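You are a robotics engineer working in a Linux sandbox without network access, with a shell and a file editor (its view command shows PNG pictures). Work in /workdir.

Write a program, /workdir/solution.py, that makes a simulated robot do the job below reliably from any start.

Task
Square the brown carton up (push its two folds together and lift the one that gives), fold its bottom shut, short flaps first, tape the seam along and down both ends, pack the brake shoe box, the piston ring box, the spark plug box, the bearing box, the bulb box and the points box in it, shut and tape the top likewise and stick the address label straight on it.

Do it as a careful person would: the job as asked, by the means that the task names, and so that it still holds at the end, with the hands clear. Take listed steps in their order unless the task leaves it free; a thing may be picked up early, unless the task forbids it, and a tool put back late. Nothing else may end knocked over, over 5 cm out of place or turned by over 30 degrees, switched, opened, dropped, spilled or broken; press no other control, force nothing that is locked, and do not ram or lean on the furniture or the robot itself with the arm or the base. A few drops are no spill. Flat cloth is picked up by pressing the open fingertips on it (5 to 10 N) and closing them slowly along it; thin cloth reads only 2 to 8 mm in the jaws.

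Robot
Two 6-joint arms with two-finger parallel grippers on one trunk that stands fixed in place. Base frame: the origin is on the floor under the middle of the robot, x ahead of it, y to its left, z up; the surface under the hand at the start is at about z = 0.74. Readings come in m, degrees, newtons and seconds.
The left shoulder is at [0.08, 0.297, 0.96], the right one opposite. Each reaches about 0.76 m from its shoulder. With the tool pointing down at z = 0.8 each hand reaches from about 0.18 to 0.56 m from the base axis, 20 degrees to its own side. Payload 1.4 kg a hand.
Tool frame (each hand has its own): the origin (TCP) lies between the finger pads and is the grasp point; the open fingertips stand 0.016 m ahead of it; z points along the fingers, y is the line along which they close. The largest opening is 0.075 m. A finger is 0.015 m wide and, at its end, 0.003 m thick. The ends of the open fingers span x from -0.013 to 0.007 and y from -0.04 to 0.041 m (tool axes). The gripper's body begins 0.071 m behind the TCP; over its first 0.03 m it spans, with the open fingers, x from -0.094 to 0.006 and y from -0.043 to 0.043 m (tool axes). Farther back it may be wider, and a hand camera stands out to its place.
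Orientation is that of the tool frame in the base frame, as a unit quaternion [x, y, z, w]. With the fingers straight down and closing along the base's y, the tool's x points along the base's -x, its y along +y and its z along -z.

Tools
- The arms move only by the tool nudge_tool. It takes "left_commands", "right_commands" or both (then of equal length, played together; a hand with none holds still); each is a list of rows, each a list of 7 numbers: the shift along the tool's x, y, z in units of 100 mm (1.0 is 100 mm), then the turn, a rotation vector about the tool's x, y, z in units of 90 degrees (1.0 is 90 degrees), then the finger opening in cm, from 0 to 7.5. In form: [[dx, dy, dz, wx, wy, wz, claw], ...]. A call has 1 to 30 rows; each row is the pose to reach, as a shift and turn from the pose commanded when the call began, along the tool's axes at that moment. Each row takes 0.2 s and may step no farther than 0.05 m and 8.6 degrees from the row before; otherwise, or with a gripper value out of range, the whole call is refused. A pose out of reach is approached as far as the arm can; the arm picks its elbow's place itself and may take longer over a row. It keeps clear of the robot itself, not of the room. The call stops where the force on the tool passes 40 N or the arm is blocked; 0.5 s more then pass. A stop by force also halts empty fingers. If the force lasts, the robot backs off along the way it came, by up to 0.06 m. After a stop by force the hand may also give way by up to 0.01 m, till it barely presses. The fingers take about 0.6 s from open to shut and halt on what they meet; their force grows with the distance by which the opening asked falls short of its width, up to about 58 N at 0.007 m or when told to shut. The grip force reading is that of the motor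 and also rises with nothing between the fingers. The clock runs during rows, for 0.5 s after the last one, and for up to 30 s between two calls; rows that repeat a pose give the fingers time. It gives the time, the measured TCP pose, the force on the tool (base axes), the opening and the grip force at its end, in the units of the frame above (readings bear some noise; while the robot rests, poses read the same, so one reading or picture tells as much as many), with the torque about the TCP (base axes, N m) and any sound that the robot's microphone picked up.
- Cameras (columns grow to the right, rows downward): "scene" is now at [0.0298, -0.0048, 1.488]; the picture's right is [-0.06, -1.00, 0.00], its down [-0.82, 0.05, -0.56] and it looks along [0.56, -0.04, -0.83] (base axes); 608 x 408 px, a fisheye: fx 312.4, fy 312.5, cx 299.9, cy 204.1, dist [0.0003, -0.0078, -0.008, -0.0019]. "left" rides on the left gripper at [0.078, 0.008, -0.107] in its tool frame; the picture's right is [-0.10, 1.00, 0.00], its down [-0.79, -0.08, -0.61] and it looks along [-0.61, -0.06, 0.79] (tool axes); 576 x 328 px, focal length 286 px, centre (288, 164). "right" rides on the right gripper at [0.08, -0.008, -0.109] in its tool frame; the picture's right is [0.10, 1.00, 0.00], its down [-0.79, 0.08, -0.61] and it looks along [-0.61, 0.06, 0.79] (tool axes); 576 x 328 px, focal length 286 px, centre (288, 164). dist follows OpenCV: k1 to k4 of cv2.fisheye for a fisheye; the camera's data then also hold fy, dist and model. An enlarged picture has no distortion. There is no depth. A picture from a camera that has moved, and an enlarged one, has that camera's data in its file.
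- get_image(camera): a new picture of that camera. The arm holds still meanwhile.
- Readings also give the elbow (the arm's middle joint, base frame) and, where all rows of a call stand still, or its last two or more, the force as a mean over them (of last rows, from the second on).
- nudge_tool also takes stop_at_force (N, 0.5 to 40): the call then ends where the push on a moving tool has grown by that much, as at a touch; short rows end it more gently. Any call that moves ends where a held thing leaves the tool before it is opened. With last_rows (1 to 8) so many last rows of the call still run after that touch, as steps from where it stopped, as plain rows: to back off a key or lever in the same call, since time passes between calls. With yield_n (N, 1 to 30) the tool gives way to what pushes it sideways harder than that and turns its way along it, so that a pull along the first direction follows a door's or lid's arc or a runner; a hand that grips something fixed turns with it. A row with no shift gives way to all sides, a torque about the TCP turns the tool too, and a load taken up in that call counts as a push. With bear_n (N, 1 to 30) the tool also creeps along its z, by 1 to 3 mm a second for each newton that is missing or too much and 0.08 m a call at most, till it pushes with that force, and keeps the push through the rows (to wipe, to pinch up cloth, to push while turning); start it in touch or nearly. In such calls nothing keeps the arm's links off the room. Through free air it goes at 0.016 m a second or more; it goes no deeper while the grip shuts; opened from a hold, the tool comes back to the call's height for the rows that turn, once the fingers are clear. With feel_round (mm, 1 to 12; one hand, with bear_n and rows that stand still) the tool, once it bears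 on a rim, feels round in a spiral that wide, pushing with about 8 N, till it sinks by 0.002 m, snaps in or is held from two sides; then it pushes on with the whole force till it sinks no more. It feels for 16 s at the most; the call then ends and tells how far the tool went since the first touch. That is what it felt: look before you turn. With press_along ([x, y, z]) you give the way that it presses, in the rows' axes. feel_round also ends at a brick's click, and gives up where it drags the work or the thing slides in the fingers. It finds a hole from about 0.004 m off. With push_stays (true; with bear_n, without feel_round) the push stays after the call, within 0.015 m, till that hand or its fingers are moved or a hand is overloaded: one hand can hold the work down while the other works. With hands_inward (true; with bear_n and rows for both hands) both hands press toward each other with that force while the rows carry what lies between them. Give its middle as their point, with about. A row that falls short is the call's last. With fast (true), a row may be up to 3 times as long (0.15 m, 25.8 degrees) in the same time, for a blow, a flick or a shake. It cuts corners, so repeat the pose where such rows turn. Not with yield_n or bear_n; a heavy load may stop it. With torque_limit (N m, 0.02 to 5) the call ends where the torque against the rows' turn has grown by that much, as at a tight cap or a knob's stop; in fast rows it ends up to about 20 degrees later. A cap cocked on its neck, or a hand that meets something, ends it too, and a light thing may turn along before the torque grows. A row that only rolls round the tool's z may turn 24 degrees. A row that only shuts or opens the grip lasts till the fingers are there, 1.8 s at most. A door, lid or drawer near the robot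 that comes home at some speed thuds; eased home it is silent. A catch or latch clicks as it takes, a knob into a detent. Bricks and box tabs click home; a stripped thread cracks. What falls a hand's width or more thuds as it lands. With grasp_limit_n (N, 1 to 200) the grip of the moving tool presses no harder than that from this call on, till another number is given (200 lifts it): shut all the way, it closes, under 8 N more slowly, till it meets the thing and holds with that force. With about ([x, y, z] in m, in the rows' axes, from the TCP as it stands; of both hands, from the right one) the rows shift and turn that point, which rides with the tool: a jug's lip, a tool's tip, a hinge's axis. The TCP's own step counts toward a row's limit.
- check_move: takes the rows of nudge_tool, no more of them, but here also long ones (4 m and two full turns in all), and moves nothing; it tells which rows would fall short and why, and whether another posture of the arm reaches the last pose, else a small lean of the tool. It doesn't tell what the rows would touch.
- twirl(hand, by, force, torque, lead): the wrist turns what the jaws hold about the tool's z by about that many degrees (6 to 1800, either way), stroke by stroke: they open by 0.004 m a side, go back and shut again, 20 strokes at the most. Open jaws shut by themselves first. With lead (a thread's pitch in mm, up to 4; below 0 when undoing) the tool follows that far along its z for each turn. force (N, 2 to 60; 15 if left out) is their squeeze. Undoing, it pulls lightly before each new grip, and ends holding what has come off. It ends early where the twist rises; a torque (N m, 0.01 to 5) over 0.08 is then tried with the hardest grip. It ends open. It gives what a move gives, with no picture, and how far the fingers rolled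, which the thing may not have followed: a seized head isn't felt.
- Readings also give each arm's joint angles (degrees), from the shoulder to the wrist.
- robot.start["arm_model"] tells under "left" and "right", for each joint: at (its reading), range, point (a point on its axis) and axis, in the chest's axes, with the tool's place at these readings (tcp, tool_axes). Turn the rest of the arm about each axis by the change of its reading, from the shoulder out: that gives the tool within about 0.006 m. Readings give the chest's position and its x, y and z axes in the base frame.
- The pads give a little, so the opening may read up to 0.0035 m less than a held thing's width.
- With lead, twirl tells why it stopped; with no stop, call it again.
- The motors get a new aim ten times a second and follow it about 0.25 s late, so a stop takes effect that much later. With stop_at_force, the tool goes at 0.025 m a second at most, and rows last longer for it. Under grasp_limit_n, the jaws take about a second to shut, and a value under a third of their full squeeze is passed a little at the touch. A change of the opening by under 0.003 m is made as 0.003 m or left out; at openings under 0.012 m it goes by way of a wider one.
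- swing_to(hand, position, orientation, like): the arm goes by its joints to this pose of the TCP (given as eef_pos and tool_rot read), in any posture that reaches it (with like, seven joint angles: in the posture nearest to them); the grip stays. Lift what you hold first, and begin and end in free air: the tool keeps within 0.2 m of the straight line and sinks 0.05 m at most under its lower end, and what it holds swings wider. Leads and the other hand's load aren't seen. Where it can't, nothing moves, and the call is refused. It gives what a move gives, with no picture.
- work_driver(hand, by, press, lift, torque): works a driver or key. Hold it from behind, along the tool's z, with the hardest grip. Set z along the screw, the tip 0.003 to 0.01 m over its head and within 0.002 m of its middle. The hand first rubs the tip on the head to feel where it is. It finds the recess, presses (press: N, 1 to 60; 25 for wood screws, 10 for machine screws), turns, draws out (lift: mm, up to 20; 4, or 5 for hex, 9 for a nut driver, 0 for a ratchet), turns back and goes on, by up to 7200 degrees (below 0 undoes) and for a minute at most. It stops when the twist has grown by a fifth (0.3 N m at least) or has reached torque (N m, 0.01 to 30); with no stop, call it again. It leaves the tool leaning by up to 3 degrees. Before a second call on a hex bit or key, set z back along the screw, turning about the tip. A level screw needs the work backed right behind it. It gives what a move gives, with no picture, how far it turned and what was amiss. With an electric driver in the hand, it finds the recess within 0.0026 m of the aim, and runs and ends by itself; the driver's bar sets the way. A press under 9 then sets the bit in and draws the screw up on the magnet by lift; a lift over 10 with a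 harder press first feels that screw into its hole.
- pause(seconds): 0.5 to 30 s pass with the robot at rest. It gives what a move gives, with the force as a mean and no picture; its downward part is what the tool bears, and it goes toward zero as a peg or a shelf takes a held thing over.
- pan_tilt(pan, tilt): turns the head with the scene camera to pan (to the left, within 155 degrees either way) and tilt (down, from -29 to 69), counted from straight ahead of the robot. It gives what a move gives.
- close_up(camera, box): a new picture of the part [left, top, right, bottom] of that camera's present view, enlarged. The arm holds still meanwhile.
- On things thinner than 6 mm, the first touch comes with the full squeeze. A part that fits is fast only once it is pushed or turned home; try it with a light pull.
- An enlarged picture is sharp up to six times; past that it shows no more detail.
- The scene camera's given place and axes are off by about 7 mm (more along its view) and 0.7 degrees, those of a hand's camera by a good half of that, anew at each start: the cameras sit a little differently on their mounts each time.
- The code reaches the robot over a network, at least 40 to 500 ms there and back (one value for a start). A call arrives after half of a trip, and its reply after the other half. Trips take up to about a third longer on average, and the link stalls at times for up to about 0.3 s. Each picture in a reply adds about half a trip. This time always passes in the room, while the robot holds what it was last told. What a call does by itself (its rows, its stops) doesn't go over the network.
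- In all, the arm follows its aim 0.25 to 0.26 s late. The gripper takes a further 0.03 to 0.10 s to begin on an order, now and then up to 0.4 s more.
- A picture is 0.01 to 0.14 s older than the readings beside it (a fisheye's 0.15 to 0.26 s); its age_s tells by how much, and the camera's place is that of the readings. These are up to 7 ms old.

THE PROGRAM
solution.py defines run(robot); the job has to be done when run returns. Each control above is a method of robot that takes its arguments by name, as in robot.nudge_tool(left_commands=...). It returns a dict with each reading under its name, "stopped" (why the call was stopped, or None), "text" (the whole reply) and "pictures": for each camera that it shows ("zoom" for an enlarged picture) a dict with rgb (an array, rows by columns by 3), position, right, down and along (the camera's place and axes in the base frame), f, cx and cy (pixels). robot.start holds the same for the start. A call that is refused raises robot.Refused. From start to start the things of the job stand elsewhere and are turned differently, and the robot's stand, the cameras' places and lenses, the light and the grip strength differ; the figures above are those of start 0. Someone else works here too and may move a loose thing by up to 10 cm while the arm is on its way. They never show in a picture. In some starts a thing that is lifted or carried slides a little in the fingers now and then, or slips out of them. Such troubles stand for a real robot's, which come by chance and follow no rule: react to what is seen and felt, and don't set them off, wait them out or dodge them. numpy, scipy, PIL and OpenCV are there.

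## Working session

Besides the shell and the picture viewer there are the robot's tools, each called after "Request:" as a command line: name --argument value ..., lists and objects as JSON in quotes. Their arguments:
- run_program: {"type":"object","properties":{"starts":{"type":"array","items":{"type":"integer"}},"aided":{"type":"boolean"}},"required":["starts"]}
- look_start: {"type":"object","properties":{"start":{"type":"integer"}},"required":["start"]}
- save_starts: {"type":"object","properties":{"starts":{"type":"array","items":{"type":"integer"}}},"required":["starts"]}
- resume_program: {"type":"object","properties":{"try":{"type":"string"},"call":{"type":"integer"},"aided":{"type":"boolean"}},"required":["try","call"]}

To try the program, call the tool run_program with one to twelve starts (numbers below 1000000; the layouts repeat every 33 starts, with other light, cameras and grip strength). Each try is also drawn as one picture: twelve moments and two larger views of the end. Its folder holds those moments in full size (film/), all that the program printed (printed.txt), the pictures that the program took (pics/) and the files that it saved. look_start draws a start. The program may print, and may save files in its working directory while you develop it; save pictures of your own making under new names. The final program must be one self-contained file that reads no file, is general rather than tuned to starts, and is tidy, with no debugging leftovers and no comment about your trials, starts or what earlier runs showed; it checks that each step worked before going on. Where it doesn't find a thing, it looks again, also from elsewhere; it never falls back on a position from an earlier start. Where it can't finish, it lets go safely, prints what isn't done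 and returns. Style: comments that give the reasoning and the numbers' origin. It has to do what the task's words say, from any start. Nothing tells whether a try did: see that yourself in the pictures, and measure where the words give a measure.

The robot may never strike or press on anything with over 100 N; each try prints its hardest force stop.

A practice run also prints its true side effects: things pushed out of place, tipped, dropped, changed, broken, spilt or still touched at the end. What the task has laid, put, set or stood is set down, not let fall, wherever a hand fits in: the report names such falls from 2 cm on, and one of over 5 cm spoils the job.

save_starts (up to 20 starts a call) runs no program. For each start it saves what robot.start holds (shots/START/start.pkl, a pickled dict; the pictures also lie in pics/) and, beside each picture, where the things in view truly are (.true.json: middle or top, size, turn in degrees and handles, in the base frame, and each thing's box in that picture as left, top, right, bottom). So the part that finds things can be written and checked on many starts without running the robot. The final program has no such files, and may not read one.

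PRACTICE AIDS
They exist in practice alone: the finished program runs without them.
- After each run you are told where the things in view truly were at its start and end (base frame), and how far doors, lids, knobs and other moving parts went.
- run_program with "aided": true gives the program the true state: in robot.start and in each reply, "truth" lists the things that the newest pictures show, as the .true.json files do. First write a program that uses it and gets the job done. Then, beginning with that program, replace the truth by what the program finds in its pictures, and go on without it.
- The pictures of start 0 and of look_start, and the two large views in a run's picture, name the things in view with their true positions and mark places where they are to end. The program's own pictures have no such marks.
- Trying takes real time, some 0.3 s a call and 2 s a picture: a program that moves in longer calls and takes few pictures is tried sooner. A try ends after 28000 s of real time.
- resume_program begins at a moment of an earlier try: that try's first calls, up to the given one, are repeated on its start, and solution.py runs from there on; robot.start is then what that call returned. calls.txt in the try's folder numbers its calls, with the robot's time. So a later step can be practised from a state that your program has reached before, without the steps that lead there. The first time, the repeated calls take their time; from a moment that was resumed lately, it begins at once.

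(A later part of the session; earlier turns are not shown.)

View /workdir/v/m.png

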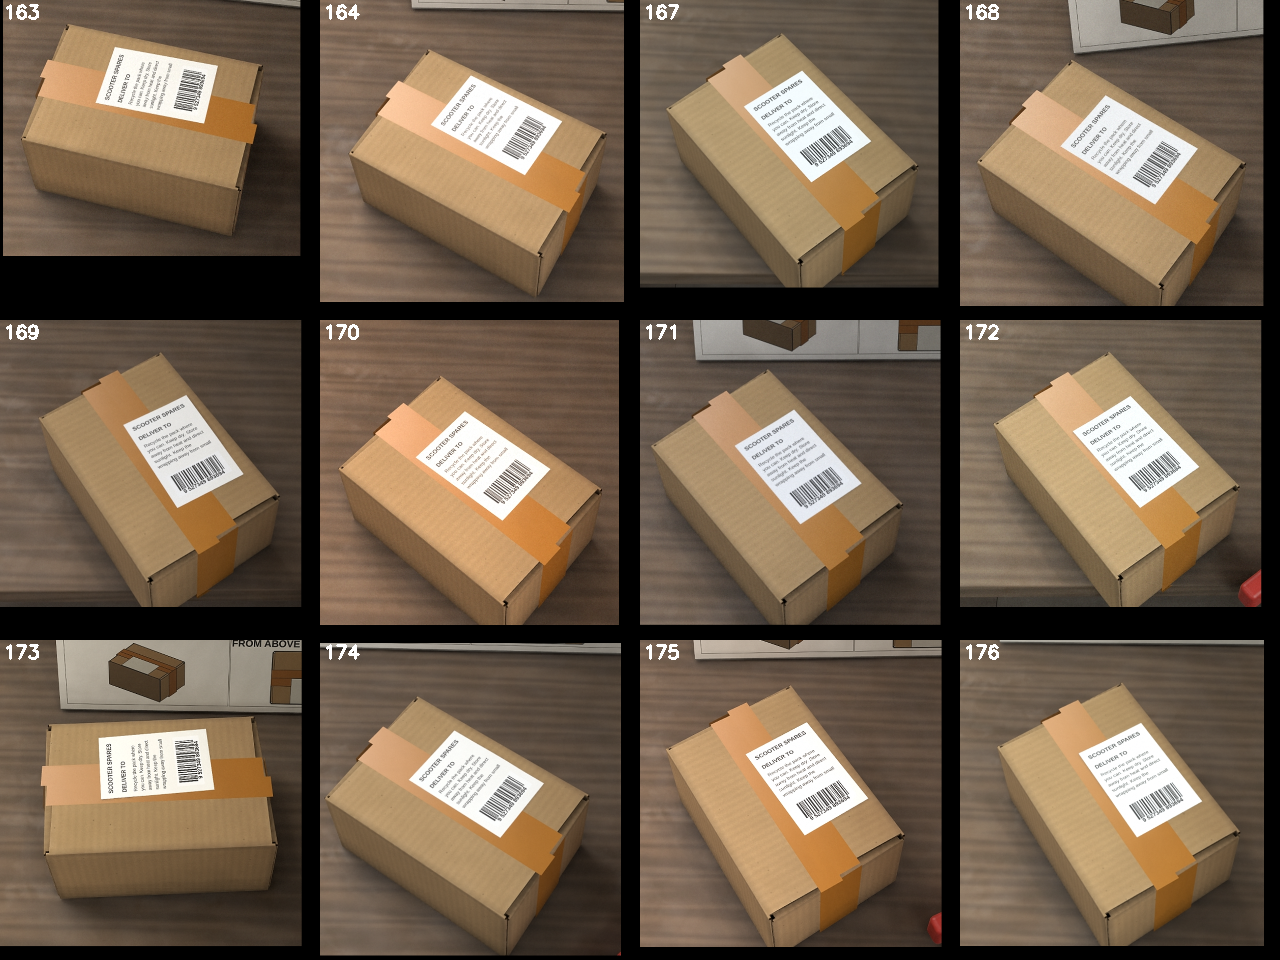

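Request:
run_program --starts '[177,178,179,180,181,182,183,184,185,186,187,188]'

```text
start 177: the program ran to its end; ended at 1956 s after 1227 calls; force stops 0; side effects: none; picture: runs/145_start177/film.png
truly, at the start (base frame, m): brake shoe box middle [0.701, 0.342, 0.758], turned -92.0 degrees; brown carton inside top [0.457, 0.102, 0.818], turned -110.0 degrees; piston ring box middle [0.329, 0.297, 0.749], turned 8.0 degrees; spark plug box middle [0.437, 0.347, 0.753], turned -145.0 degrees; bearing box middle [0.548, 0.272, 0.751], turned -22.0 degrees; bulb box middle [0.441, 0.262, 0.759], turned -177.0 degrees; points box middle [0.664, 0.02, 0.752], turned -126.0 degrees; address label middle [0.586, -0.444, 0.815], turned -97.0 degrees; brown carton back bottom flap middle [0.365, -0.024, 0.751], turned to 0.0 degrees (shut 90.0, open 0.0); brown carton left bottom flap middle [0.432, 0.148, 0.748], turned to 0.0 degrees (shut 90.0, open 0.0); brown carton front bottom flap middle [0.416, 0.117, 0.742], turned to 0.0 degrees (shut 90.0, open 0.0); brown carton back wall middle [0.448, -0.055, 0.751], turned to 178.0 degrees (shut 90.0, open 0.0); brown carton left wall middle [0.511, 0.119, 0.748], turned to 2.0 degrees (shut 90.0, open 0.0); brown carton back top flap middle [0.532, -0.085, 0.751], turned to 0.0 degrees (shut 90.0, open 0.0); brown carton left top flap middle [0.591, 0.09, 0.748], turned to 0.0 degrees (shut 90.0, open 0.0); brown carton front top flap middle [0.583, 0.056, 0.742], turned to 0.0 degrees (shut 90.0, open 0.0)
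truly, at the end (base frame, m): brown carton middle [0.381, 0.087, 0.792], turned 38.0 degrees; piston ring box middle [0.452, 0.004, 0.814], turned 129.0 degrees; address label middle [0.443, 0.012, 0.845], turned -52.0 degrees; red tape gun middle [0.5, -0.273, 0.769], turned 6.0 degrees; label feeder middle [0.612, -0.448, 0.777], turned -97.0 degrees; brown carton back top flap middle [0.457, 0.0, 0.843], turned to 90.2 degrees (shut 90.0, open 0.0); brown carton left top flap middle [0.372, -0.016, 0.839], turned to 90.3 degrees (shut 90.0, open 0.0); brown carton back wall middle [0.481, -0.03, 0.792], turned to 92.6 degrees (shut 90.0, open 0.0)
truly, parts that move: brown carton back bottom flap turns from 90 (shut) to 0 (open) degrees: 0 at the start, -3.1 to 90.3 on the way, 90.2 at the end; brown carton left bottom flap turns from 90 (shut) to 0 (open) degrees: 0 at the start, 0 to 153.1 on the way, 89.7 at the end; brown carton front bottom flap turns from 90 (shut) to 0 (open) degrees: 0 at the start, -3.5 to 90.4 on the way, 90 at the end; brown carton back wall turns from 90 (shut) to 0 (open) degrees: 178 at the start, 45 to 178 on the way, 92.6 at the end; brown carton left wall turns from 90 (shut) to 0 (open) degrees: 2 at the start, 2 to 135 on the way, 87.4 at the end; brown carton back top flap turns from 90 (shut) to 0 (open) degrees: 0 at the start, 0 to 90.4 on the way, 90.2 at the end; brown carton left top flap turns from 90 (shut) to 0 (open) degrees: 0 at the start, 0 to 152.4 on the way, 90.3 at the end; brown carton front top flap turns from 90 (shut) to 0 (open) degrees: 0 at the start, -0.4 to 90.3 on the way, 90.2 at the end
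the spark plug box is not in the hand; trying again
stopped in row 18 (left hand): the held thing left the tool; the commanded pose is now the measured one; trying again
the spark plug box is not to be seen; moving the carton aside
a pose was out of reach; trying again
a pose was out of reach; trying again
a pose was out of reach; trying again
Done.
calls 1227 t 1955.8 real 1901

start 178: the program ran to its end; ended at 2011 s after 945 calls; force stops 0; side effects: spark plug box was let fall 2 cm into its place; picture: runs/145_start178/film.png
truly, at the start (base frame, m): brown carton middle [0.376, -0.017, 0.742], turned -75.0 degrees; brake shoe box middle [0.443, 0.394, 0.758], turned -107.0 degrees; brown carton inside top [0.333, -0.028, 0.818], turned -75.0 degrees; piston ring box middle [0.561, 0.238, 0.749], turned -1.0 degrees; spark plug box middle [0.691, 0.299, 0.753], turned 95.0 degrees; bearing box middle [0.317, 0.161, 0.751], turned 114.0 degrees; bulb box middle [0.452, 0.258, 0.759], turned 130.0 degrees; points box middle [0.543, 0.127, 0.752], turned 26.0 degrees; address label middle [0.526, -0.499, 0.815], turned -74.0 degrees; brown carton front bottom flap middle [0.29, -0.04, 0.742], turned to 0.0 degrees (shut 90.0, open 0.0); brown carton left bottom flap middle [0.285, -0.005, 0.748], turned to 0.0 degrees (shut 90.0, open 0.0); brown carton back bottom flap middle [0.33, -0.185, 0.751], turned to 0.0 degrees (shut 90.0, open 0.0); brown carton left wall middle [0.367, 0.017, 0.748], turned to 2.0 degrees (shut 90.0, open 0.0); brown carton left top flap middle [0.449, 0.04, 0.748], turned to 0.0 degrees (shut 90.0, open 0.0); brown carton back wall middle [0.415, -0.161, 0.751], turned to 178.0 degrees (shut 90.0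, open 0.0); brown carton front top flap middle [0.462, 0.007, 0.742], turned to 0.0 degrees (shut 90.0, open 0.0)
truly, at the end (base frame, m): brown carton middle [0.51, 0.02, 0.792], turned -99.0 degrees; piston ring box middle [0.405, 0.034, 0.814], turned -98.0 degrees; address label middle [0.453, 0.028, 0.845], turned -3.0 degrees; red tape gun middle [0.47, -0.348, 0.769], turned 1.0 degrees; brown carton right top flap middle [0.42, -0.043, 0.839], turned to 90.0 degrees (shut 90.0, open 0.0); label feeder middle [0.551, -0.492, 0.777], turned -74.0 degrees; brown carton right wall middle [0.416, -0.081, 0.792], turned to 87.4 degrees (shut 90.0, open 0.0); steel plate middle [0.543, 0.59, 0.753], turned -60.0 degrees; plate rest middle [0.468, 0.59, 0.746], turned -90.0 degrees; steel plate middle [0.393, 0.59, 0.753], turned -80.0 degrees; brown carton left wall middle [0.451, 0.14, 0.792], turned to 87.4 degrees (shut 90.0, open 0.0)
truly, parts that move: brown carton front bottom flap turns from 90 (shut) to 0 (open) degrees: 0 at the start, -0.6 to 90.3 on the way, 90 at the end; brown carton left bottom flap turns from 90 (shut) to 0 (open) degrees: 0 at the start, 0 to 153 on the way, 89.7 at the end; brown carton back bottom flap turns from 90 (shut) to 0 (open) degrees: 0 at the start, -2.9 to 90.3 on the way, 90 at the end; brown carton left wall turns from 90 (shut) to 0 (open) degrees: 2 at the start, 2 to 135 on the way, 87.4 at the end; brown carton left top flap turns from 90 (shut) to 0 (open) degrees: 0 at the start, 0 to 152.5 on the way, 91.2 at the end; brown carton back wall turns from 90 (shut) to 0 (open) degrees: 178 at the start, 45 to 178 on the way, 92.6 at the end; brown carton front top flap turns from 90 (shut) to 0 (open) degrees: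 0 at the start, -0.2 to 90.3 on the way, 90.3 at the end; brown carton back top flap turns from 90 (shut) to 0 (open) degrees: 0 at the start, 0 to 90.4 on the way, 90.2 at the end
the spark plug box is not in the hand; trying again
Done.
calls 945 t 2009.8 real 1770

start 179: the program ran to its end; ended at 1887 s after 959 calls; force stops 0; side effects: none; picture: runs/145_start179/film.png
truly, at the start (base frame, m): brown carton middle [0.383, 0.077, 0.742], turned -77.0 degrees; brake shoe box middle [0.527, 0.4, 0.758], turned 1.0 degrees; brown carton inside top [0.339, 0.067, 0.818], turned -77.0 degrees; piston ring box middle [0.52, 0.306, 0.749], turned 87.0 degrees; spark plug box middle [0.401, 0.445, 0.753], turned -42.0 degrees; bearing box middle [0.609, 0.11, 0.751], turned 81.0 degrees; bulb box middle [0.339, 0.272, 0.759], turned 37.0 degrees; points box middle [0.701, 0.329, 0.752], turned -59.0 degrees; address label middle [0.456, -0.399, 0.815], turned -85.0 degrees; brown carton back bottom flap middle [0.33, -0.089, 0.751], turned to 0.0 degrees (shut 90.0, open 0.0); brown carton front bottom flap middle [0.296, 0.057, 0.742], turned to 0.0 degrees (shut 90.0, open 0.0); brown carton back wall middle [0.416, -0.069, 0.751], turned to 178.0 degrees (shut 90.0, open 0.0); brown carton left bottom flap middle [0.292, 0.092, 0.748], turned to 0.0 degrees (shut 90.0, open 0.0); brown carton left wall middle [0.375, 0.111, 0.748], turned to 2.0 degrees (shut 90.0, open 0.0); brown carton left top flap middle [0.458, 0.13, 0.748], turned to 0.0 degrees (shut 90.0, open 0.0); brown carton back top flap middle [0.503, -0.049, 0.751], turned to 0.0 degrees (shut 90.0, open 0.0)
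truly, at the end (base frame, m): brown carton middle [0.511, 0.027, 0.792], turned -95.0 degrees; piston ring box middle [0.409, 0.029, 0.814], turned 178.0 degrees; address label middle [0.459, 0.027, 0.845], turned -4.0 degrees; label feeder middle [0.482, -0.397, 0.777], turned -85.0 degrees; red tape gun middle [0.489, -0.221, 0.769], turned 7.0 degrees; brown carton right top flap middle [0.427, -0.043, 0.839], turned to 90.0 degrees (shut 90.0, open 0.0); brown carton right wall middle [0.425, -0.082, 0.792], turned to 87.4 degrees (shut 90.0, open 0.0); brown carton left top flap middle [0.442, 0.103, 0.839], turned to 90.7 degrees (shut 90.0, open 0.0); brown carton front top flap middle [0.473, 0.03, 0.843], turned to 90.3 degrees (shut 90.0, open 0.0); brown carton left wall middle [0.443, 0.141, 0.792], turned to 87.4 degrees (shut 90.0, open 0.0); brown carton back top flap middle [0.396, 0.03, 0.843], turned to 90.2 degrees (shut 90.0, open 0.0)
truly, parts that move: brown carton back bottom flap turns from 90 (shut) to 0 (open) degrees: 0 at the start, -2.9 to 90.3 on the way, 90 at the end; brown carton front bottom flap turns from 90 (shut) to 0 (open) degrees: 0 at the start, -0.4 to 90.4 on the way, 90 at the end; brown carton back wall turns from 90 (shut) to 0 (open) degrees: 178 at the start, 45 to 178 on the way, 92.6 at the end; brown carton left bottom flap turns from 90 (shut) to 0 (open) degrees: 0 at the start, 0 to 153.9 on the way, 89.7 at the end; brown carton left wall turns from 90 (shut) to 0 (open) degrees: 2 at the start, 2 to 135 on the way, 87.4 at the end; brown carton left top flap turns from 90 (shut) to 0 (open) degrees: 0 at the start, 0 to 152.3 on the way, 90.7 at the end; brown carton back top flap turns from 90 (shut) to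 0 (open) degrees: 0 at the start, 0 to 90.4 on the way, 90.2 at the end; brown carton front top flap turns from 90 (shut) to 0 (open) degrees: 0 at the start, -0.6 to 90.3 on the way, 90.3 at the end
Done.
calls 959 t 1886.7 real 1723

start 180: the program ran to its end; ended at 1901 s after 996 calls; force stops 0; side effects: none; picture: runs/145_start180/film.png
truly, at the start (base frame, m): brown carton middle [0.426, 0.153, 0.742], turned -75.0 degrees; brake shoe box middle [0.557, 0.459, 0.758], turned 180.0 degrees; brown carton inside top [0.383, 0.142, 0.818], turned -75.0 degrees; piston ring box middle [0.523, 0.353, 0.749], turned 65.0 degrees; spark plug box middle [0.441, 0.538, 0.753], turned 25.0 degrees; bearing box middle [0.311, 0.493, 0.751], turned 51.0 degrees; bulb box middle [0.247, 0.301, 0.759], turned -62.0 degrees; points box middle [0.427, 0.383, 0.752], turned -93.0 degrees; address label middle [0.563, -0.333, 0.815], turned -107.0 degrees; brown carton back bottom flap middle [0.38, -0.015, 0.751], turned to 0.0 degrees (shut 90.0, open 0.0); brown carton front bottom flap middle [0.34, 0.13, 0.742], turned to 0.0 degrees (shut 90.0, open 0.0); brown carton left bottom flap middle [0.335, 0.165, 0.748], turned to 0.0 degrees (shut 90.0, open 0.0); steel plate middle [0.343, 0.74, 0.753], turned -80.0 degrees; brown carton back wall middle [0.465, 0.009, 0.751], turned to 178.0 degrees (shut 90.0, open 0.0); brown carton left wall middle [0.417, 0.187, 0.748], turned to 2.0 degrees (shut 90.0, open 0.0); plate rest middle [0.418, 0.74, 0.746], turned -90.0 degrees
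truly, at the end (base frame, m): brown carton middle [0.389, 0.102, 0.792], turned 34.0 degrees; piston ring box middle [0.449, 0.02, 0.814], turned 125.0 degrees; address label middle [0.442, 0.013, 0.845], turned -57.0 degrees; label feeder middle [0.588, -0.34, 0.777], turned -107.0 degrees; red tape gun middle [0.437, -0.183, 0.769], turned -1.0 degrees; brown carton back top flap middle [0.458, 0.01, 0.843], turned to 90.2 degrees (shut 90.0, open 0.0); brown carton left top flap middle [0.372, 0.001, 0.839], turned to 90.5 degrees (shut 90.0, open 0.0)
truly, parts that move: brown carton back bottom flap turns from 90 (shut) to 0 (open) degrees: 0 at the start, -2.7 to 90.3 on the way, 90 at the end; brown carton front bottom flap turns from 90 (shut) to 0 (open) degrees: 0 at the start, -1.7 to 90.3 on the way, 90 at the end; brown carton left bottom flap turns from 90 (shut) to 0 (open) degrees: 0 at the start, 0 to 150.1 on the way, 89.7 at the end; brown carton back wall turns from 90 (shut) to 0 (open) degrees: 178 at the start, 45 to 178 on the way, 92.5 at the end; brown carton left wall turns from 90 (shut) to 0 (open) degrees: 2 at the start, 2 to 135 on the way, 87.5 at the end; brown carton back top flap turns from 90 (shut) to 0 (open) degrees: 0 at the start, -0.7 to 90.4 on the way, 90.2 at the end; brown carton right bottom flap turns from 90 (shut) to 0 (open) degrees: -0 at the start, -0 to 153.1 on the way, 89.7 at the end; brown carton left top flap turns from 90 (shut) to 0 (open) degrees: 0 at the start, 0 to 152.4 on the way, 90.5 at the end
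stopped in row 7 (right hand): the held thing left the tool; the commanded pose is now the measured one; trying again
the carton has moved; trying again
stopped in row 7 (left hand): the held thing left the tool; the commanded pose is now the measured one; trying again
Done.
calls 996 t 1901.0 real 1760

start 181: the program ran to its end; ended at 1567 s after 947 calls; force stops 0; side effects: none; picture: runs/145_start181/film.png
truly, at the start (base frame, m): brown carton middle [0.478, 0.055, 0.742], turned -90.0 degrees; brake shoe box middle [0.702, 0.267, 0.758], turned -40.0 degrees; brown carton inside top [0.433, 0.055, 0.818], turned -90.0 degrees; piston ring box middle [0.66, 0.136, 0.749], turned -119.0 degrees; spark plug box middle [0.548, 0.355, 0.753], turned -97.0 degrees; bearing box middle [0.644, 0.369, 0.751], turned 108.0 degrees; bulb box middle [0.497, 0.206, 0.759], turned -33.0 degrees; points box middle [0.497, 0.454, 0.752], turned -10.0 degrees; address label middle [0.593, -0.425, 0.815], turned -90.0 degrees; brown carton back bottom flap middle [0.389, -0.095, 0.751], turned to 0.0 degrees (shut 90.0, open 0.0); brown carton left bottom flap middle [0.393, 0.09, 0.748], turned to 0.0 degrees (shut 90.0, open 0.0); brown carton back wall middle [0.478, -0.095, 0.751], turned to 178.0 degrees (shut 90.0, open 0.0); brown carton front bottom flap middle [0.389, 0.055, 0.742], turned to 0.0 degrees (shut 90.0, open 0.0); brown carton left wall middle [0.478, 0.09, 0.748], turned to 2.0 degrees (shut 90.0, open 0.0); brown carton back top flap middle [0.567, -0.095, 0.751], turned to 0.0 degrees (shut 90.0, open 0.0); brown carton left top flap middle [0.563, 0.09, 0.748], turned to 0.0 degrees (shut 90.0, open 0.0)
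truly, at the end (base frame, m): brown carton middle [0.384, 0.088, 0.792], turned 36.0 degrees; piston ring box middle [0.45, 0.007, 0.814], turned 38.0 degrees; address label middle [0.444, 0.009, 0.846], turned -49.0 degrees; red tape gun middle [0.513, -0.292, 0.769], turned 11.0 degrees; label feeder middle [0.619, -0.425, 0.777], turned -90.0 degrees; brown carton back top flap middle [0.458, -0.001, 0.843], turned to 90.2 degrees (shut 90.0, open 0.0); brown carton left top flap middle [0.372, -0.014, 0.839], turned to 90.3 degrees (shut 90.0, open 0.0); brown carton back wall middle [0.481, -0.032, 0.792], turned to 92.6 degrees (shut 90.0, open 0.0)
truly, parts that move: brown carton back bottom flap turns from 90 (shut) to 0 (open) degrees: 0 at the start, -1.5 to 90.3 on the way, 90 at the end; brown carton left bottom flap turns from 90 (shut) to 0 (open) degrees: 0 at the start, 0 to 157.6 on the way, 89.7 at the end; brown carton back wall turns from 90 (shut) to 0 (open) degrees: 178 at the start, 45 to 178 on the way, 92.6 at the end; brown carton front bottom flap turns from 90 (shut) to 0 (open) degrees: 0 at the start, -1.7 to 90.4 on the way, 90 at the end; brown carton left wall turns from 90 (shut) to 0 (open) degrees: 2 at the start, 2 to 135 on the way, 87.4 at the end; brown carton back top flap turns from 90 (shut) to 0 (open) degrees: 0 at the start, -0.2 to 90.4 on the way, 90.2 at the end; brown carton left top flap turns from 90 (shut) to 0 (open) degrees: 0 at the start, 0 to 152.4 on the way, 90.3 at the end; brown carton front top flap turns from 90 (shut) to 0 (open) degrees: 0 at the start, -0.8 to 90.3 on the way, 90.2 at the end
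Done.
calls 947 t 1567.0 real 1524

start 182: the program ran to its end; ended at 1981 s after 976 calls; force stops 0; side effects: none; picture: runs/145_start182/film.png
truly, at the start (base frame, m): brown carton middle [0.528, 0.105, 0.742], turned -90.0 degrees; brake shoe box middle [0.647, 0.413, 0.758], turned 80.0 degrees; brown carton inside top [0.483, 0.105, 0.818], turned -90.0 degrees; piston ring box middle [0.58, 0.277, 0.749], turned -112.0 degrees; spark plug box middle [0.748, 0.395, 0.753], turned 109.0 degrees; bearing box middle [0.477, 0.321, 0.751], turned 9.0 degrees; bulb box middle [0.397, 0.301, 0.759], turned -64.0 degrees; points box middle [0.398, 0.459, 0.752], turned -26.0 degrees; address label middle [0.643, -0.375, 0.815], turned -90.0 degrees; brown carton back bottom flap middle [0.439, -0.045, 0.751], turned to 0.0 degrees (shut 90.0, open 0.0); brown carton right bottom flap middle [0.443, -0.08, 0.744], turned to -0.0 degrees (shut 90.0, open 0.0); brown carton front bottom flap middle [0.439, 0.105, 0.742], turned to 0.0 degrees (shut 90.0, open 0.0); brown carton left bottom flap middle [0.443, 0.14, 0.748], turned to 0.0 degrees (shut 90.0, open 0.0); brown carton back wall middle [0.528, -0.045, 0.751], turned to 178.0 degrees (shut 90.0, open 0.0); brown carton left wall middle [0.528, 0.14, 0.748], turned to 2.0 degrees (shut 90.0, open 0.0); brown carton back top flap middle [0.617, -0.045, 0.751], turned to 0.0 degrees (shut 90.0, open 0.0)
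truly, at the end (base frame, m): brown carton middle [0.405, 0.089, 0.792], turned 33.0 degrees; piston ring box middle [0.466, 0.003, 0.814], turned 124.0 degrees; address label middle [0.458, 0.001, 0.845], turned -59.0 degrees; red tape gun middle [0.563, -0.248, 0.769], turned 2.0 degrees; brown carton back top flap middle [0.473, -0.004, 0.843], turned to 90.2 degrees (shut 90.0, open 0.0); label feeder middle [0.669, -0.375, 0.777], turned -90.0 degrees; brown carton left top flap middle [0.387, -0.012, 0.839], turned to 90.9 degrees (shut 90.0, open 0.0); brown carton back wall middle [0.494, -0.036, 0.792], turned to 92.5 degrees (shut 90.0, open 0.0)
truly, parts that move: brown carton back bottom flap turns from 90 (shut) to 0 (open) degrees: 0 at the start, -1.6 to 90.3 on the way, 90 at the end; brown carton right bottom flap turns from 90 (shut) to 0 (open) degrees: -0 at the start, -0 to 152.5 on the way, 89.7 at the end; brown carton front bottom flap turns from 90 (shut) to 0 (open) degrees: 0 at the start, -2 to 90.4 on the way, 90 at the end; brown carton left bottom flap turns from 90 (shut) to 0 (open) degrees: 0 at the start, 0 to 152.7 on the way, 89.7 at the end; brown carton back wall turns from 90 (shut) to 0 (open) degrees: 178 at the start, 45 to 178 on the way, 92.5 at the end; brown carton left wall turns from 90 (shut) to 0 (open) degrees: 2 at the start, 2 to 135 on the way, 87.5 at the end; brown carton back top flap turns from 90 (shut) to 0 (open) degrees: 0 at the start, 0 to 90.4 on the way, 90.2 at the end; brown carton left top flap turns from 90 (shut) to 0 (open) degrees: 0 at the start, 0 to 152.4 on the way, 90.9 at the end
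stopped in row 7 (left hand): the held thing left the tool; the commanded pose is now the measured one; trying again
Done.
calls 976 t 1979.8 real 1802

start 183: the program ran to its end; ended at 1670 s after 891 calls; force stops 0; side effects: none; picture: runs/145_start183/film.png
truly, at the start (base frame, m): brown carton middle [0.378, 0.005, 0.742], turned -90.0 degrees; brake shoe box middle [0.608, 0.226, 0.758], turned 41.0 degrees; brown carton inside top [0.333, 0.005, 0.818], turned -90.0 degrees; piston ring box middle [0.499, 0.166, 0.749], turned -126.0 degrees; spark plug box middle [0.327, 0.182, 0.753], turned -88.0 degrees; bearing box middle [0.391, 0.372, 0.751], turned 23.0 degrees; bulb box middle [0.38, 0.288, 0.759], turned 16.0 degrees; points box middle [0.259, 0.257, 0.752], turned -100.0 degrees; address label middle [0.493, -0.475, 0.815], turned -90.0 degrees; brown carton back bottom flap middle [0.289, -0.145, 0.751], turned to 0.0 degrees (shut 90.0, open 0.0); brown carton back wall middle [0.378, -0.145, 0.751], turned to 178.0 degrees (shut 90.0, open 0.0); brown carton front bottom flap middle [0.289, 0.005, 0.742], turned to 0.0 degrees (shut 90.0, open 0.0); brown carton back top flap middle [0.467, -0.145, 0.751], turned to 0.0 degrees (shut 90.0, open 0.0); brown carton left bottom flap middle [0.293, 0.04, 0.748], turned to 0.0 degrees (shut 90.0, open 0.0); brown carton left wall middle [0.378, 0.04, 0.748], turned to 2.0 degrees (shut 90.0, open 0.0); brown carton front top flap middle [0.467, 0.005, 0.742], turned to 0.0 degrees (shut 90.0, open 0.0)
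truly, at the end (base frame, m): brown carton middle [0.383, 0.086, 0.792], turned 39.0 degrees; piston ring box middle [0.452, 0.005, 0.814], turned -49.0 degrees; address label middle [0.439, -0.001, 0.845], turned -53.0 degrees; red tape gun middle [0.409, -0.347, 0.769], turned 5.0 degrees; label feeder middle [0.519, -0.475, 0.777], turned -90.0 degrees; brown carton back top flap middle [0.46, 0.0, 0.843], turned to 90.2 degrees (shut 90.0, open 0.0); brown carton left top flap middle [0.375, -0.017, 0.839], turned to 90.7 degrees (shut 90.0, open 0.0); brown carton back wall middle [0.484, -0.029, 0.792], turned to 92.4 degrees (shut 90.0, open 0.0); steel plate middle [0.493, 0.59, 0.753], turned -60.0 degrees; plate rest middle [0.418, 0.59, 0.746], turned -90.0 degrees; carton leaflet middle [0.717, -0.07, 0.873], turned -90.0 degrees; brown carton left wall middle [0.346, -0.042, 0.792], turned to 87.6 degrees (shut 90.0, open 0.0)
truly, parts that move: brown carton back bottom flap turns from 90 (shut) to 0 (open) degrees: 0 at the start, -1.6 to 90.4 on the way, 90 at the end; brown carton back wall turns from 90 (shut) to 0 (open) degrees: 178 at the start, 45 to 178 on the way, 92.4 at the end; brown carton front bottom flap turns from 90 (shut) to 0 (open) degrees: 0 at the start, -0.5 to 90.4 on the way, 90 at the end; brown carton back top flap turns from 90 (shut) to 0 (open) degrees: 0 at the start, 0 to 90.3 on the way, 90.2 at the end; brown carton left bottom flap turns from 90 (shut) to 0 (open) degrees: 0 at the start, 0 to 155.7 on the way, 89.7 at the end; brown carton left wall turns from 90 (shut) to 0 (open) degrees: 2 at the start, 2 to 135 on the way, 87.6 at the end; brown carton front top flap turns from 90 (shut) to 0 (open) degrees: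 0 at the start, -0.8 to 90.3 on the way, 90.2 at the end; brown carton left top flap turns from 90 (shut) to 0 (open) degrees: 0 at the start, 0 to 152.4 on the way, 90.7 at the end
Done.
calls 891 t 1669.6 real 1617

start 184: the program ran to its end; ended at 1638 s after 882 calls; force stops 0; side effects: none; picture: runs/145_start184/film.png
truly, at the start (base frame, m): brown carton middle [0.399, 0.054, 0.742], turned -74.0 degrees; brake shoe box middle [0.324, 0.484, 0.758], turned -91.0 degrees; brown carton inside top [0.356, 0.042, 0.818], turned -74.0 degrees; piston ring box middle [0.346, 0.249, 0.749], turned -127.0 degrees; spark plug box middle [0.462, 0.333, 0.753], turned -139.0 degrees; bearing box middle [0.646, 0.318, 0.751], turned 66.0 degrees; bulb box middle [0.256, 0.397, 0.759], turned 94.0 degrees; points box middle [0.563, 0.23, 0.752], turned 142.0 degrees; address label middle [0.512, -0.449, 0.815], turned -94.0 degrees; brown carton front bottom flap middle [0.313, 0.03, 0.742], turned to 0.0 degrees (shut 90.0, open 0.0); brown carton left bottom flap middle [0.308, 0.065, 0.748], turned to 0.0 degrees (shut 90.0, open 0.0); brown carton back bottom flap middle [0.353, -0.114, 0.751], turned to 0.0 degrees (shut 90.0, open 0.0); brown carton left wall middle [0.389, 0.088, 0.748], turned to 2.0 degrees (shut 90.0, open 0.0); brown carton back wall middle [0.439, -0.091, 0.751], turned to 178.0 degrees (shut 90.0, open 0.0); brown carton left top flap middle [0.471, 0.11, 0.748], turned to 0.0 degrees (shut 90.0, open 0.0); brown carton front top flap middle [0.484, 0.078, 0.742], turned to 0.0 degrees (shut 90.0, open 0.0)
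truly, at the end (base frame, m): brown carton middle [0.381, 0.084, 0.792], turned 43.0 degrees; piston ring box middle [0.459, 0.006, 0.814], turned -46.0 degrees; address label middle [0.451, 0.008, 0.846], turned -46.0 degrees; red tape gun middle [0.407, -0.302, 0.769], turned 3.0 degrees; label feeder middle [0.538, -0.451, 0.777], turned -94.0 degrees; brown carton left top flap middle [0.381, -0.019, 0.839], turned to 90.7 degrees (shut 90.0, open 0.0); brown carton back top flap middle [0.465, 0.004, 0.843], turned to 90.2 degrees (shut 90.0, open 0.0); brown carton back wall middle [0.491, -0.024, 0.792], turned to 92.6 degrees (shut 90.0, open 0.0); brown carton left wall middle [0.354, -0.046, 0.792], turned to 87.4 degrees (shut 90.0, open 0.0); steel plate middle [0.493, 0.64, 0.753], turned -60.0 degrees
truly, parts that move: brown carton front bottom flap turns from 90 (shut) to 0 (open) degrees: 0 at the start, -2.2 to 90.4 on the way, 90 at the end; brown carton left bottom flap turns from 90 (shut) to 0 (open) degrees: 0 at the start, 0 to 156.3 on the way, 89.7 at the end; brown carton back bottom flap turns from 90 (shut) to 0 (open) degrees: 0 at the start, -3.6 to 90.4 on the way, 90 at the end; brown carton left wall turns from 90 (shut) to 0 (open) degrees: 2 at the start, 2 to 135 on the way, 87.4 at the end; brown carton back wall turns from 90 (shut) to 0 (open) degrees: 178 at the start, 45 to 178 on the way, 92.6 at the end; brown carton left top flap turns from 90 (shut) to 0 (open) degrees: 0 at the start, 0 to 152.4 on the way, 90.7 at the end; brown carton front top flap turns from 90 (shut) to 0 (open) degrees: 0 at the start, -0.6 to 90.3 on the way, 90.2 at the end; brown carton back top flap turns from 90 (shut) to 0 (open) degrees: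 0 at the start, -0.3 to 90.4 on the way, 90.2 at the end
Done.
calls 882 t 1638.0 real 1533

start 185: the program ran to its end; ended at 1866 s after 930 calls; force stops 0; side effects: spark plug box was let fall 2 cm into its place; picture: runs/145_start185/film.png
truly, at the start (base frame, m): brown carton middle [0.332, -0.004, 0.742], turned -88.0 degrees; brake shoe box middle [0.543, 0.345, 0.758], turned -36.0 degrees; brown carton inside top [0.288, -0.006, 0.818], turned -88.0 degrees; piston ring box middle [0.503, 0.222, 0.749], turned -134.0 degrees; spark plug box middle [0.398, 0.263, 0.753], turned -32.0 degrees; bearing box middle [0.554, 0.105, 0.751], turned 5.0 degrees; bulb box middle [0.372, 0.378, 0.759], turned 149.0 degrees; points box middle [0.252, 0.191, 0.752], turned 12.0 degrees; address label middle [0.625, -0.454, 0.815], turned -52.0 degrees; brown carton front bottom flap middle [0.243, -0.007, 0.742], turned to 0.0 degrees (shut 90.0, open 0.0); brown carton left bottom flap middle [0.246, 0.028, 0.748], turned to 0.0 degrees (shut 90.0, open 0.0); brown carton back bottom flap middle [0.248, -0.157, 0.751], turned to 0.0 degrees (shut 90.0, open 0.0); brown carton left wall middle [0.331, 0.031, 0.748], turned to 2.0 degrees (shut 90.0, open 0.0); brown carton back wall middle [0.337, -0.154, 0.751], turned to 178.0 degrees (shut 90.0, open 0.0); brown carton front top flap middle [0.421, -0.001, 0.742], turned to 0.0 degrees (shut 90.0, open 0.0); brown carton left top flap middle [0.416, 0.034, 0.748], turned to 0.0 degrees (shut 90.0, open 0.0)
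truly, at the end (base frame, m): piston ring box middle [0.41, 0.03, 0.814], turned -178.0 degrees; address label middle [0.472, 0.029, 0.845], turned 0.0 degrees; red tape gun middle [0.391, -0.387, 0.769], turned -3.0 degrees; brown carton right top flap middle [0.437, -0.043, 0.839], turned to 90.0 degrees (shut 90.0, open 0.0); brown carton left top flap middle [0.437, 0.104, 0.838], turned to 91.1 degrees (shut 90.0, open 0.0); steel plate middle [0.493, 0.59, 0.753], turned -60.0 degrees; brown carton left wall middle [0.435, 0.142, 0.792], turned to 87.4 degrees (shut 90.0, open 0.0); label feeder middle [0.646, -0.438, 0.777], turned -52.0 degrees; plate rest middle [0.418, 0.59, 0.746], turned -90.0 degrees; steel plate middle [0.343, 0.59, 0.753], turned -80.0 degrees
truly, parts that move: brown carton front bottom flap turns from 90 (shut) to 0 (open) degrees: 0 at the start, -0.7 to 90.4 on the way, 90 at the end; brown carton left bottom flap turns from 90 (shut) to 0 (open) degrees: 0 at the start, 0 to 155.1 on the way, 89.7 at the end; brown carton back bottom flap turns from 90 (shut) to 0 (open) degrees: 0 at the start, -3.2 to 90.3 on the way, 90 at the end; brown carton left wall turns from 90 (shut) to 0 (open) degrees: 2 at the start, 2 to 135 on the way, 87.4 at the end; brown carton back wall turns from 90 (shut) to 0 (open) degrees: 178 at the start, 45 to 178 on the way, 92.6 at the end; brown carton front top flap turns from 90 (shut) to 0 (open) degrees: 0 at the start, -0.1 to 90.3 on the way, 90.3 at the end; brown carton left top flap turns from 90 (shut) to 0 (open) degrees: 0 at the start, 0 to 152.5 on the way, 91.1 at the end; brown carton back top flap turns from 90 (shut) to 0 (open) degrees: 0 at the start, -0.1 to 90.4 on the way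, 90.2 at the end
Done.
calls 930 t 1865.4 real 1721

start 186: the program ran to its end; ended at 1861 s after 1041 calls; force stops 0; side effects: none; picture: runs/145_start186/film.png
truly, at the start (base frame, m): brown carton middle [0.478, 0.155, 0.742], turned -90.0 degrees; brake shoe box middle [0.607, 0.514, 0.758], turned 86.0 degrees; brown carton inside top [0.433, 0.155, 0.818], turned -90.0 degrees; piston ring box middle [0.657, 0.238, 0.749], turned 84.0 degrees; spark plug box middle [0.489, 0.457, 0.753], turned -58.0 degrees; bearing box middle [0.698, 0.428, 0.751], turned 22.0 degrees; bulb box middle [0.361, 0.434, 0.759], turned -78.0 degrees; points box middle [0.658, 0.156, 0.752], turned 68.0 degrees; address label middle [0.593, -0.325, 0.815], turned -90.0 degrees; brown carton back bottom flap middle [0.389, 0.005, 0.751], turned to 0.0 degrees (shut 90.0, open 0.0); brown carton left bottom flap middle [0.393, 0.19, 0.748], turned to 0.0 degrees (shut 90.0, open 0.0); brown carton front bottom flap middle [0.389, 0.155, 0.742], turned to 0.0 degrees (shut 90.0, open 0.0); brown carton left wall middle [0.478, 0.19, 0.748], turned to 2.0 degrees (shut 90.0, open 0.0); brown carton back wall middle [0.478, 0.005, 0.751], turned to 178.0 degrees (shut 90.0, open 0.0); brown carton left top flap middle [0.563, 0.19, 0.748], turned to 0.0 degrees (shut 90.0, open 0.0); brown carton front top flap middle [0.567, 0.155, 0.742], turned to 0.0 degrees (shut 90.0, open 0.0)
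truly, at the end (base frame, m): brown carton middle [0.391, 0.09, 0.792], turned 33.0 degrees; piston ring box middle [0.459, -0.002, 0.814], turned -146.0 degrees; address label middle [0.442, 0.002, 0.845], turned -58.0 degrees; label feeder middle [0.619, -0.325, 0.777], turned -90.0 degrees; red tape gun middle [0.513, -0.198, 0.769], turned 4.0 degrees; brown carton back top flap middle [0.459, -0.003, 0.843], turned to 90.2 degrees (shut 90.0, open 0.0); brown carton left top flap middle [0.373, -0.011, 0.839], turned to 90.8 degrees (shut 90.0, open 0.0); brown carton back wall middle [0.48, -0.035, 0.792], turned to 92.6 degrees (shut 90.0, open 0.0); brown carton right top flap middle [0.498, 0.067, 0.839], turned to 89.9 degrees (shut 90.0, open 0.0); brown carton front top flap middle [0.412, 0.058, 0.843], turned to 90.2 degrees (shut 90.0, open 0.0)
truly, parts that move: brown carton back bottom flap turns from 90 (shut) to 0 (open) degrees: 0 at the start, -5.3 to 90.4 on the way, 90 at the end; brown carton left bottom flap turns from 90 (shut) to 0 (open) degrees: 0 at the start, 0 to 157.5 on the way, 89.7 at the end; brown carton front bottom flap turns from 90 (shut) to 0 (open) degrees: 0 at the start, -1.6 to 90.5 on the way, 90 at the end; brown carton left wall turns from 90 (shut) to 0 (open) degrees: 2 at the start, 2 to 135 on the way, 87.4 at the end; brown carton back wall turns from 90 (shut) to 0 (open) degrees: 178 at the start, 45 to 178 on the way, 92.6 at the end; brown carton left top flap turns from 90 (shut) to 0 (open) degrees: 0 at the start, 0 to 152.5 on the way, 90.8 at the end; brown carton front top flap turns from 90 (shut) to 0 (open) degrees: 0 at the start, -0.1 to 90.3 on the way, 90.2 at the end; brown carton back top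 flap turns from 90 (shut) to 0 (open) degrees: 0 at the start, -0.3 to 90.3 on the way, 90.2 at the end
the bulb box has moved; trying again
Done.
calls 1041 t 1860.2 real 1745

start 187: the program ran to its end; ended at 1586 s after 888 calls; force stops 0; side effects: none; picture: runs/145_start187/film.png
truly, at the start (base frame, m): brown carton middle [0.319, 0.085, 0.742], turned -75.0 degrees; brake shoe box middle [0.649, 0.408, 0.758], turned 173.0 degrees; brown carton inside top [0.276, 0.074, 0.818], turned -75.0 degrees; piston ring box middle [0.537, 0.207, 0.749], turned 67.0 degrees; spark plug box middle [0.365, 0.541, 0.753], turned -7.0 degrees; bearing box middle [0.284, 0.26, 0.751], turned -162.0 degrees; bulb box middle [0.415, 0.354, 0.759], turned 10.0 degrees; points box middle [0.269, 0.44, 0.752], turned 112.0 degrees; address label middle [0.621, -0.344, 0.815], turned -73.0 degrees; brown carton front bottom flap middle [0.234, 0.062, 0.742], turned to 0.0 degrees (shut 90.0, open 0.0); brown carton back bottom flap middle [0.274, -0.083, 0.751], turned to 0.0 degrees (shut 90.0, open 0.0); brown carton left bottom flap middle [0.228, 0.097, 0.748], turned to 0.0 degrees (shut 90.0, open 0.0); brown carton back wall middle [0.359, -0.059, 0.751], turned to 178.0 degrees (shut 90.0, open 0.0); brown carton left wall middle [0.31, 0.119, 0.748], turned to 2.0 degrees (shut 90.0, open 0.0); brown carton front top flap middle [0.405, 0.109, 0.742], turned to 0.0 degrees (shut 90.0, open 0.0); brown carton back top flap middle [0.445, -0.036, 0.751], turned to 0.0 degrees (shut 90.0, open 0.0)
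truly, at the end (base frame, m): brown carton middle [0.375, 0.075, 0.792], turned 48.0 degrees; piston ring box middle [0.454, 0.01, 0.814], turned -41.0 degrees; address label middle [0.457, 0.006, 0.845], turned -44.0 degrees; red tape gun middle [0.397, -0.272, 0.769], turned 10.0 degrees; label feeder middle [0.646, -0.337, 0.777], turned -73.0 degrees; brown carton left top flap middle [0.383, -0.028, 0.839], turned to 90.3 degrees (shut 90.0, open 0.0); brown carton back top flap middle [0.464, 0.002, 0.843], turned to 90.2 degrees (shut 90.0, open 0.0); brown carton left wall middle [0.358, -0.057, 0.792], turned to 87.5 degrees (shut 90.0, open 0.0); brown carton back wall middle [0.493, -0.024, 0.792], turned to 92.5 degrees (shut 90.0, open 0.0)
truly, parts that move: brown carton front bottom flap turns from 90 (shut) to 0 (open) degrees: 0 at the start, -0.8 to 90.4 on the way, 90 at the end; brown carton back bottom flap turns from 90 (shut) to 0 (open) degrees: 0 at the start, -2 to 90.4 on the way, 90 at the end; brown carton left bottom flap turns from 90 (shut) to 0 (open) degrees: 0 at the start, 0 to 156.3 on the way, 89.7 at the end; brown carton back wall turns from 90 (shut) to 0 (open) degrees: 178 at the start, 45 to 178 on the way, 92.5 at the end; brown carton left wall turns from 90 (shut) to 0 (open) degrees: 2 at the start, 2 to 135 on the way, 87.5 at the end; brown carton front top flap turns from 90 (shut) to 0 (open) degrees: 0 at the start, -0.8 to 90.3 on the way, 90.2 at the end; brown carton back top flap turns from 90 (shut) to 0 (open) degrees: 0 at the start, 0 to 90.4 on the way, 90.2 at the end; brown carton left top flap turns from 90 (shut) to 0 (open) degrees: 0 at the start, 0 to 152.3 on the way, 90.3 at the end
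Done.
calls 888 t 1585.4 real 1512

start 188: the program ran to its end; ended at 1708 s after 929 calls; force stops 0; side effects: none; picture: runs/145_start188/film.png
truly, at the start (base frame, m): brown carton middle [0.364, -0.021, 0.742], turned -66.0 degrees; brake shoe box middle [0.528, 0.284, 0.758], turned -68.0 degrees; brown carton inside top [0.323, -0.04, 0.818], turned -66.0 degrees; piston ring box middle [0.589, 0.019, 0.749], turned 91.0 degrees; spark plug box middle [0.338, 0.355, 0.753], turned 114.0 degrees; bearing box middle [0.624, -0.1, 0.751], turned 37.0 degrees; bulb box middle [0.646, 0.292, 0.759], turned -71.0 degrees; points box middle [0.591, 0.106, 0.752], turned -120.0 degrees; address label middle [0.53, -0.531, 0.815], turned -88.0 degrees; brown carton front bottom flap middle [0.283, -0.058, 0.742], turned to 0.0 degrees (shut 90.0, open 0.0); brown carton back bottom flap middle [0.345, -0.194, 0.751], turned to 0.0 degrees (shut 90.0, open 0.0); brown carton left bottom flap middle [0.272, -0.024, 0.748], turned to 0.0 degrees (shut 90.0, open 0.0); brown carton back wall middle [0.426, -0.158, 0.751], turned to 178.0 degrees (shut 90.0, open 0.0); brown carton left wall middle [0.349, 0.011, 0.748], turned to 2.0 degrees (shut 90.0, open 0.0); brown carton front top flap middle [0.445, 0.016, 0.742], turned to 0.0 degrees (shut 90.0, open 0.0); brown carton back top flap middle [0.507, -0.121, 0.751], turned to 0.0 degrees (shut 90.0, open 0.0)
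truly, at the end (base frame, m): brown carton middle [0.374, 0.078, 0.792], turned 48.0 degrees; piston ring box middle [0.454, 0.011, 0.814], turned 138.0 degrees; address label middle [0.449, 0.006, 0.845], turned -44.0 degrees; red tape gun middle [0.434, -0.379, 0.769], turned 8.0 degrees; brown carton left top flap middle [0.382, -0.025, 0.839], turned to 90.7 degrees (shut 90.0, open 0.0); brown carton back top flap middle [0.463, 0.005, 0.843], turned to 90.2 degrees (shut 90.0, open 0.0); steel plate middle [0.393, 0.54, 0.753], turned -80.0 degrees; plate rest middle [0.468, 0.54, 0.746], turned -90.0 degrees; steel plate middle [0.543, 0.54, 0.753], turned -60.0 degrees; label feeder middle [0.556, -0.53, 0.777], turned -88.0 degrees; brown carton left wall middle [0.357, -0.054, 0.792], turned to 87.5 degrees (shut 90.0, open 0.0); brown carton back wall middle [0.491, -0.021, 0.792], turned to 92.5 degrees (shut 90.0, open 0.0)
truly, parts that move: brown carton front bottom flap turns from 90 (shut) to 0 (open) degrees: 0 at the start, -1 to 90.3 on the way, 90 at the end; brown carton back bottom flap turns from 90 (shut) to 0 (open) degrees: 0 at the start, -2.9 to 90.3 on the way, 90 at the end; brown carton left bottom flap turns from 90 (shut) to 0 (open) degrees: 0 at the start, 0 to 151.3 on the way, 89.7 at the end; brown carton back wall turns from 90 (shut) to 0 (open) degrees: 178 at the start, 45 to 178 on the way, 92.5 at the end; brown carton left wall turns from 90 (shut) to 0 (open) degrees: 2 at the start, 2 to 135 on the way, 87.5 at the end; brown carton front top flap turns from 90 (shut) to 0 (open) degrees: 0 at the start, -0.7 to 90.4 on the way, 90.2 at the end; brown carton back top flap turns from 90 (shut) to 0 (open) degrees: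 0 at the start, -0.2 to 90.4 on the way, 90.2 at the end; brown carton left top flap turns from 90 (shut) to 0 (open) degrees: 0 at the start, 0 to 152.5 on the way, 90.7 at the end
Done.
calls 929 t 1707.8 real 1607
```

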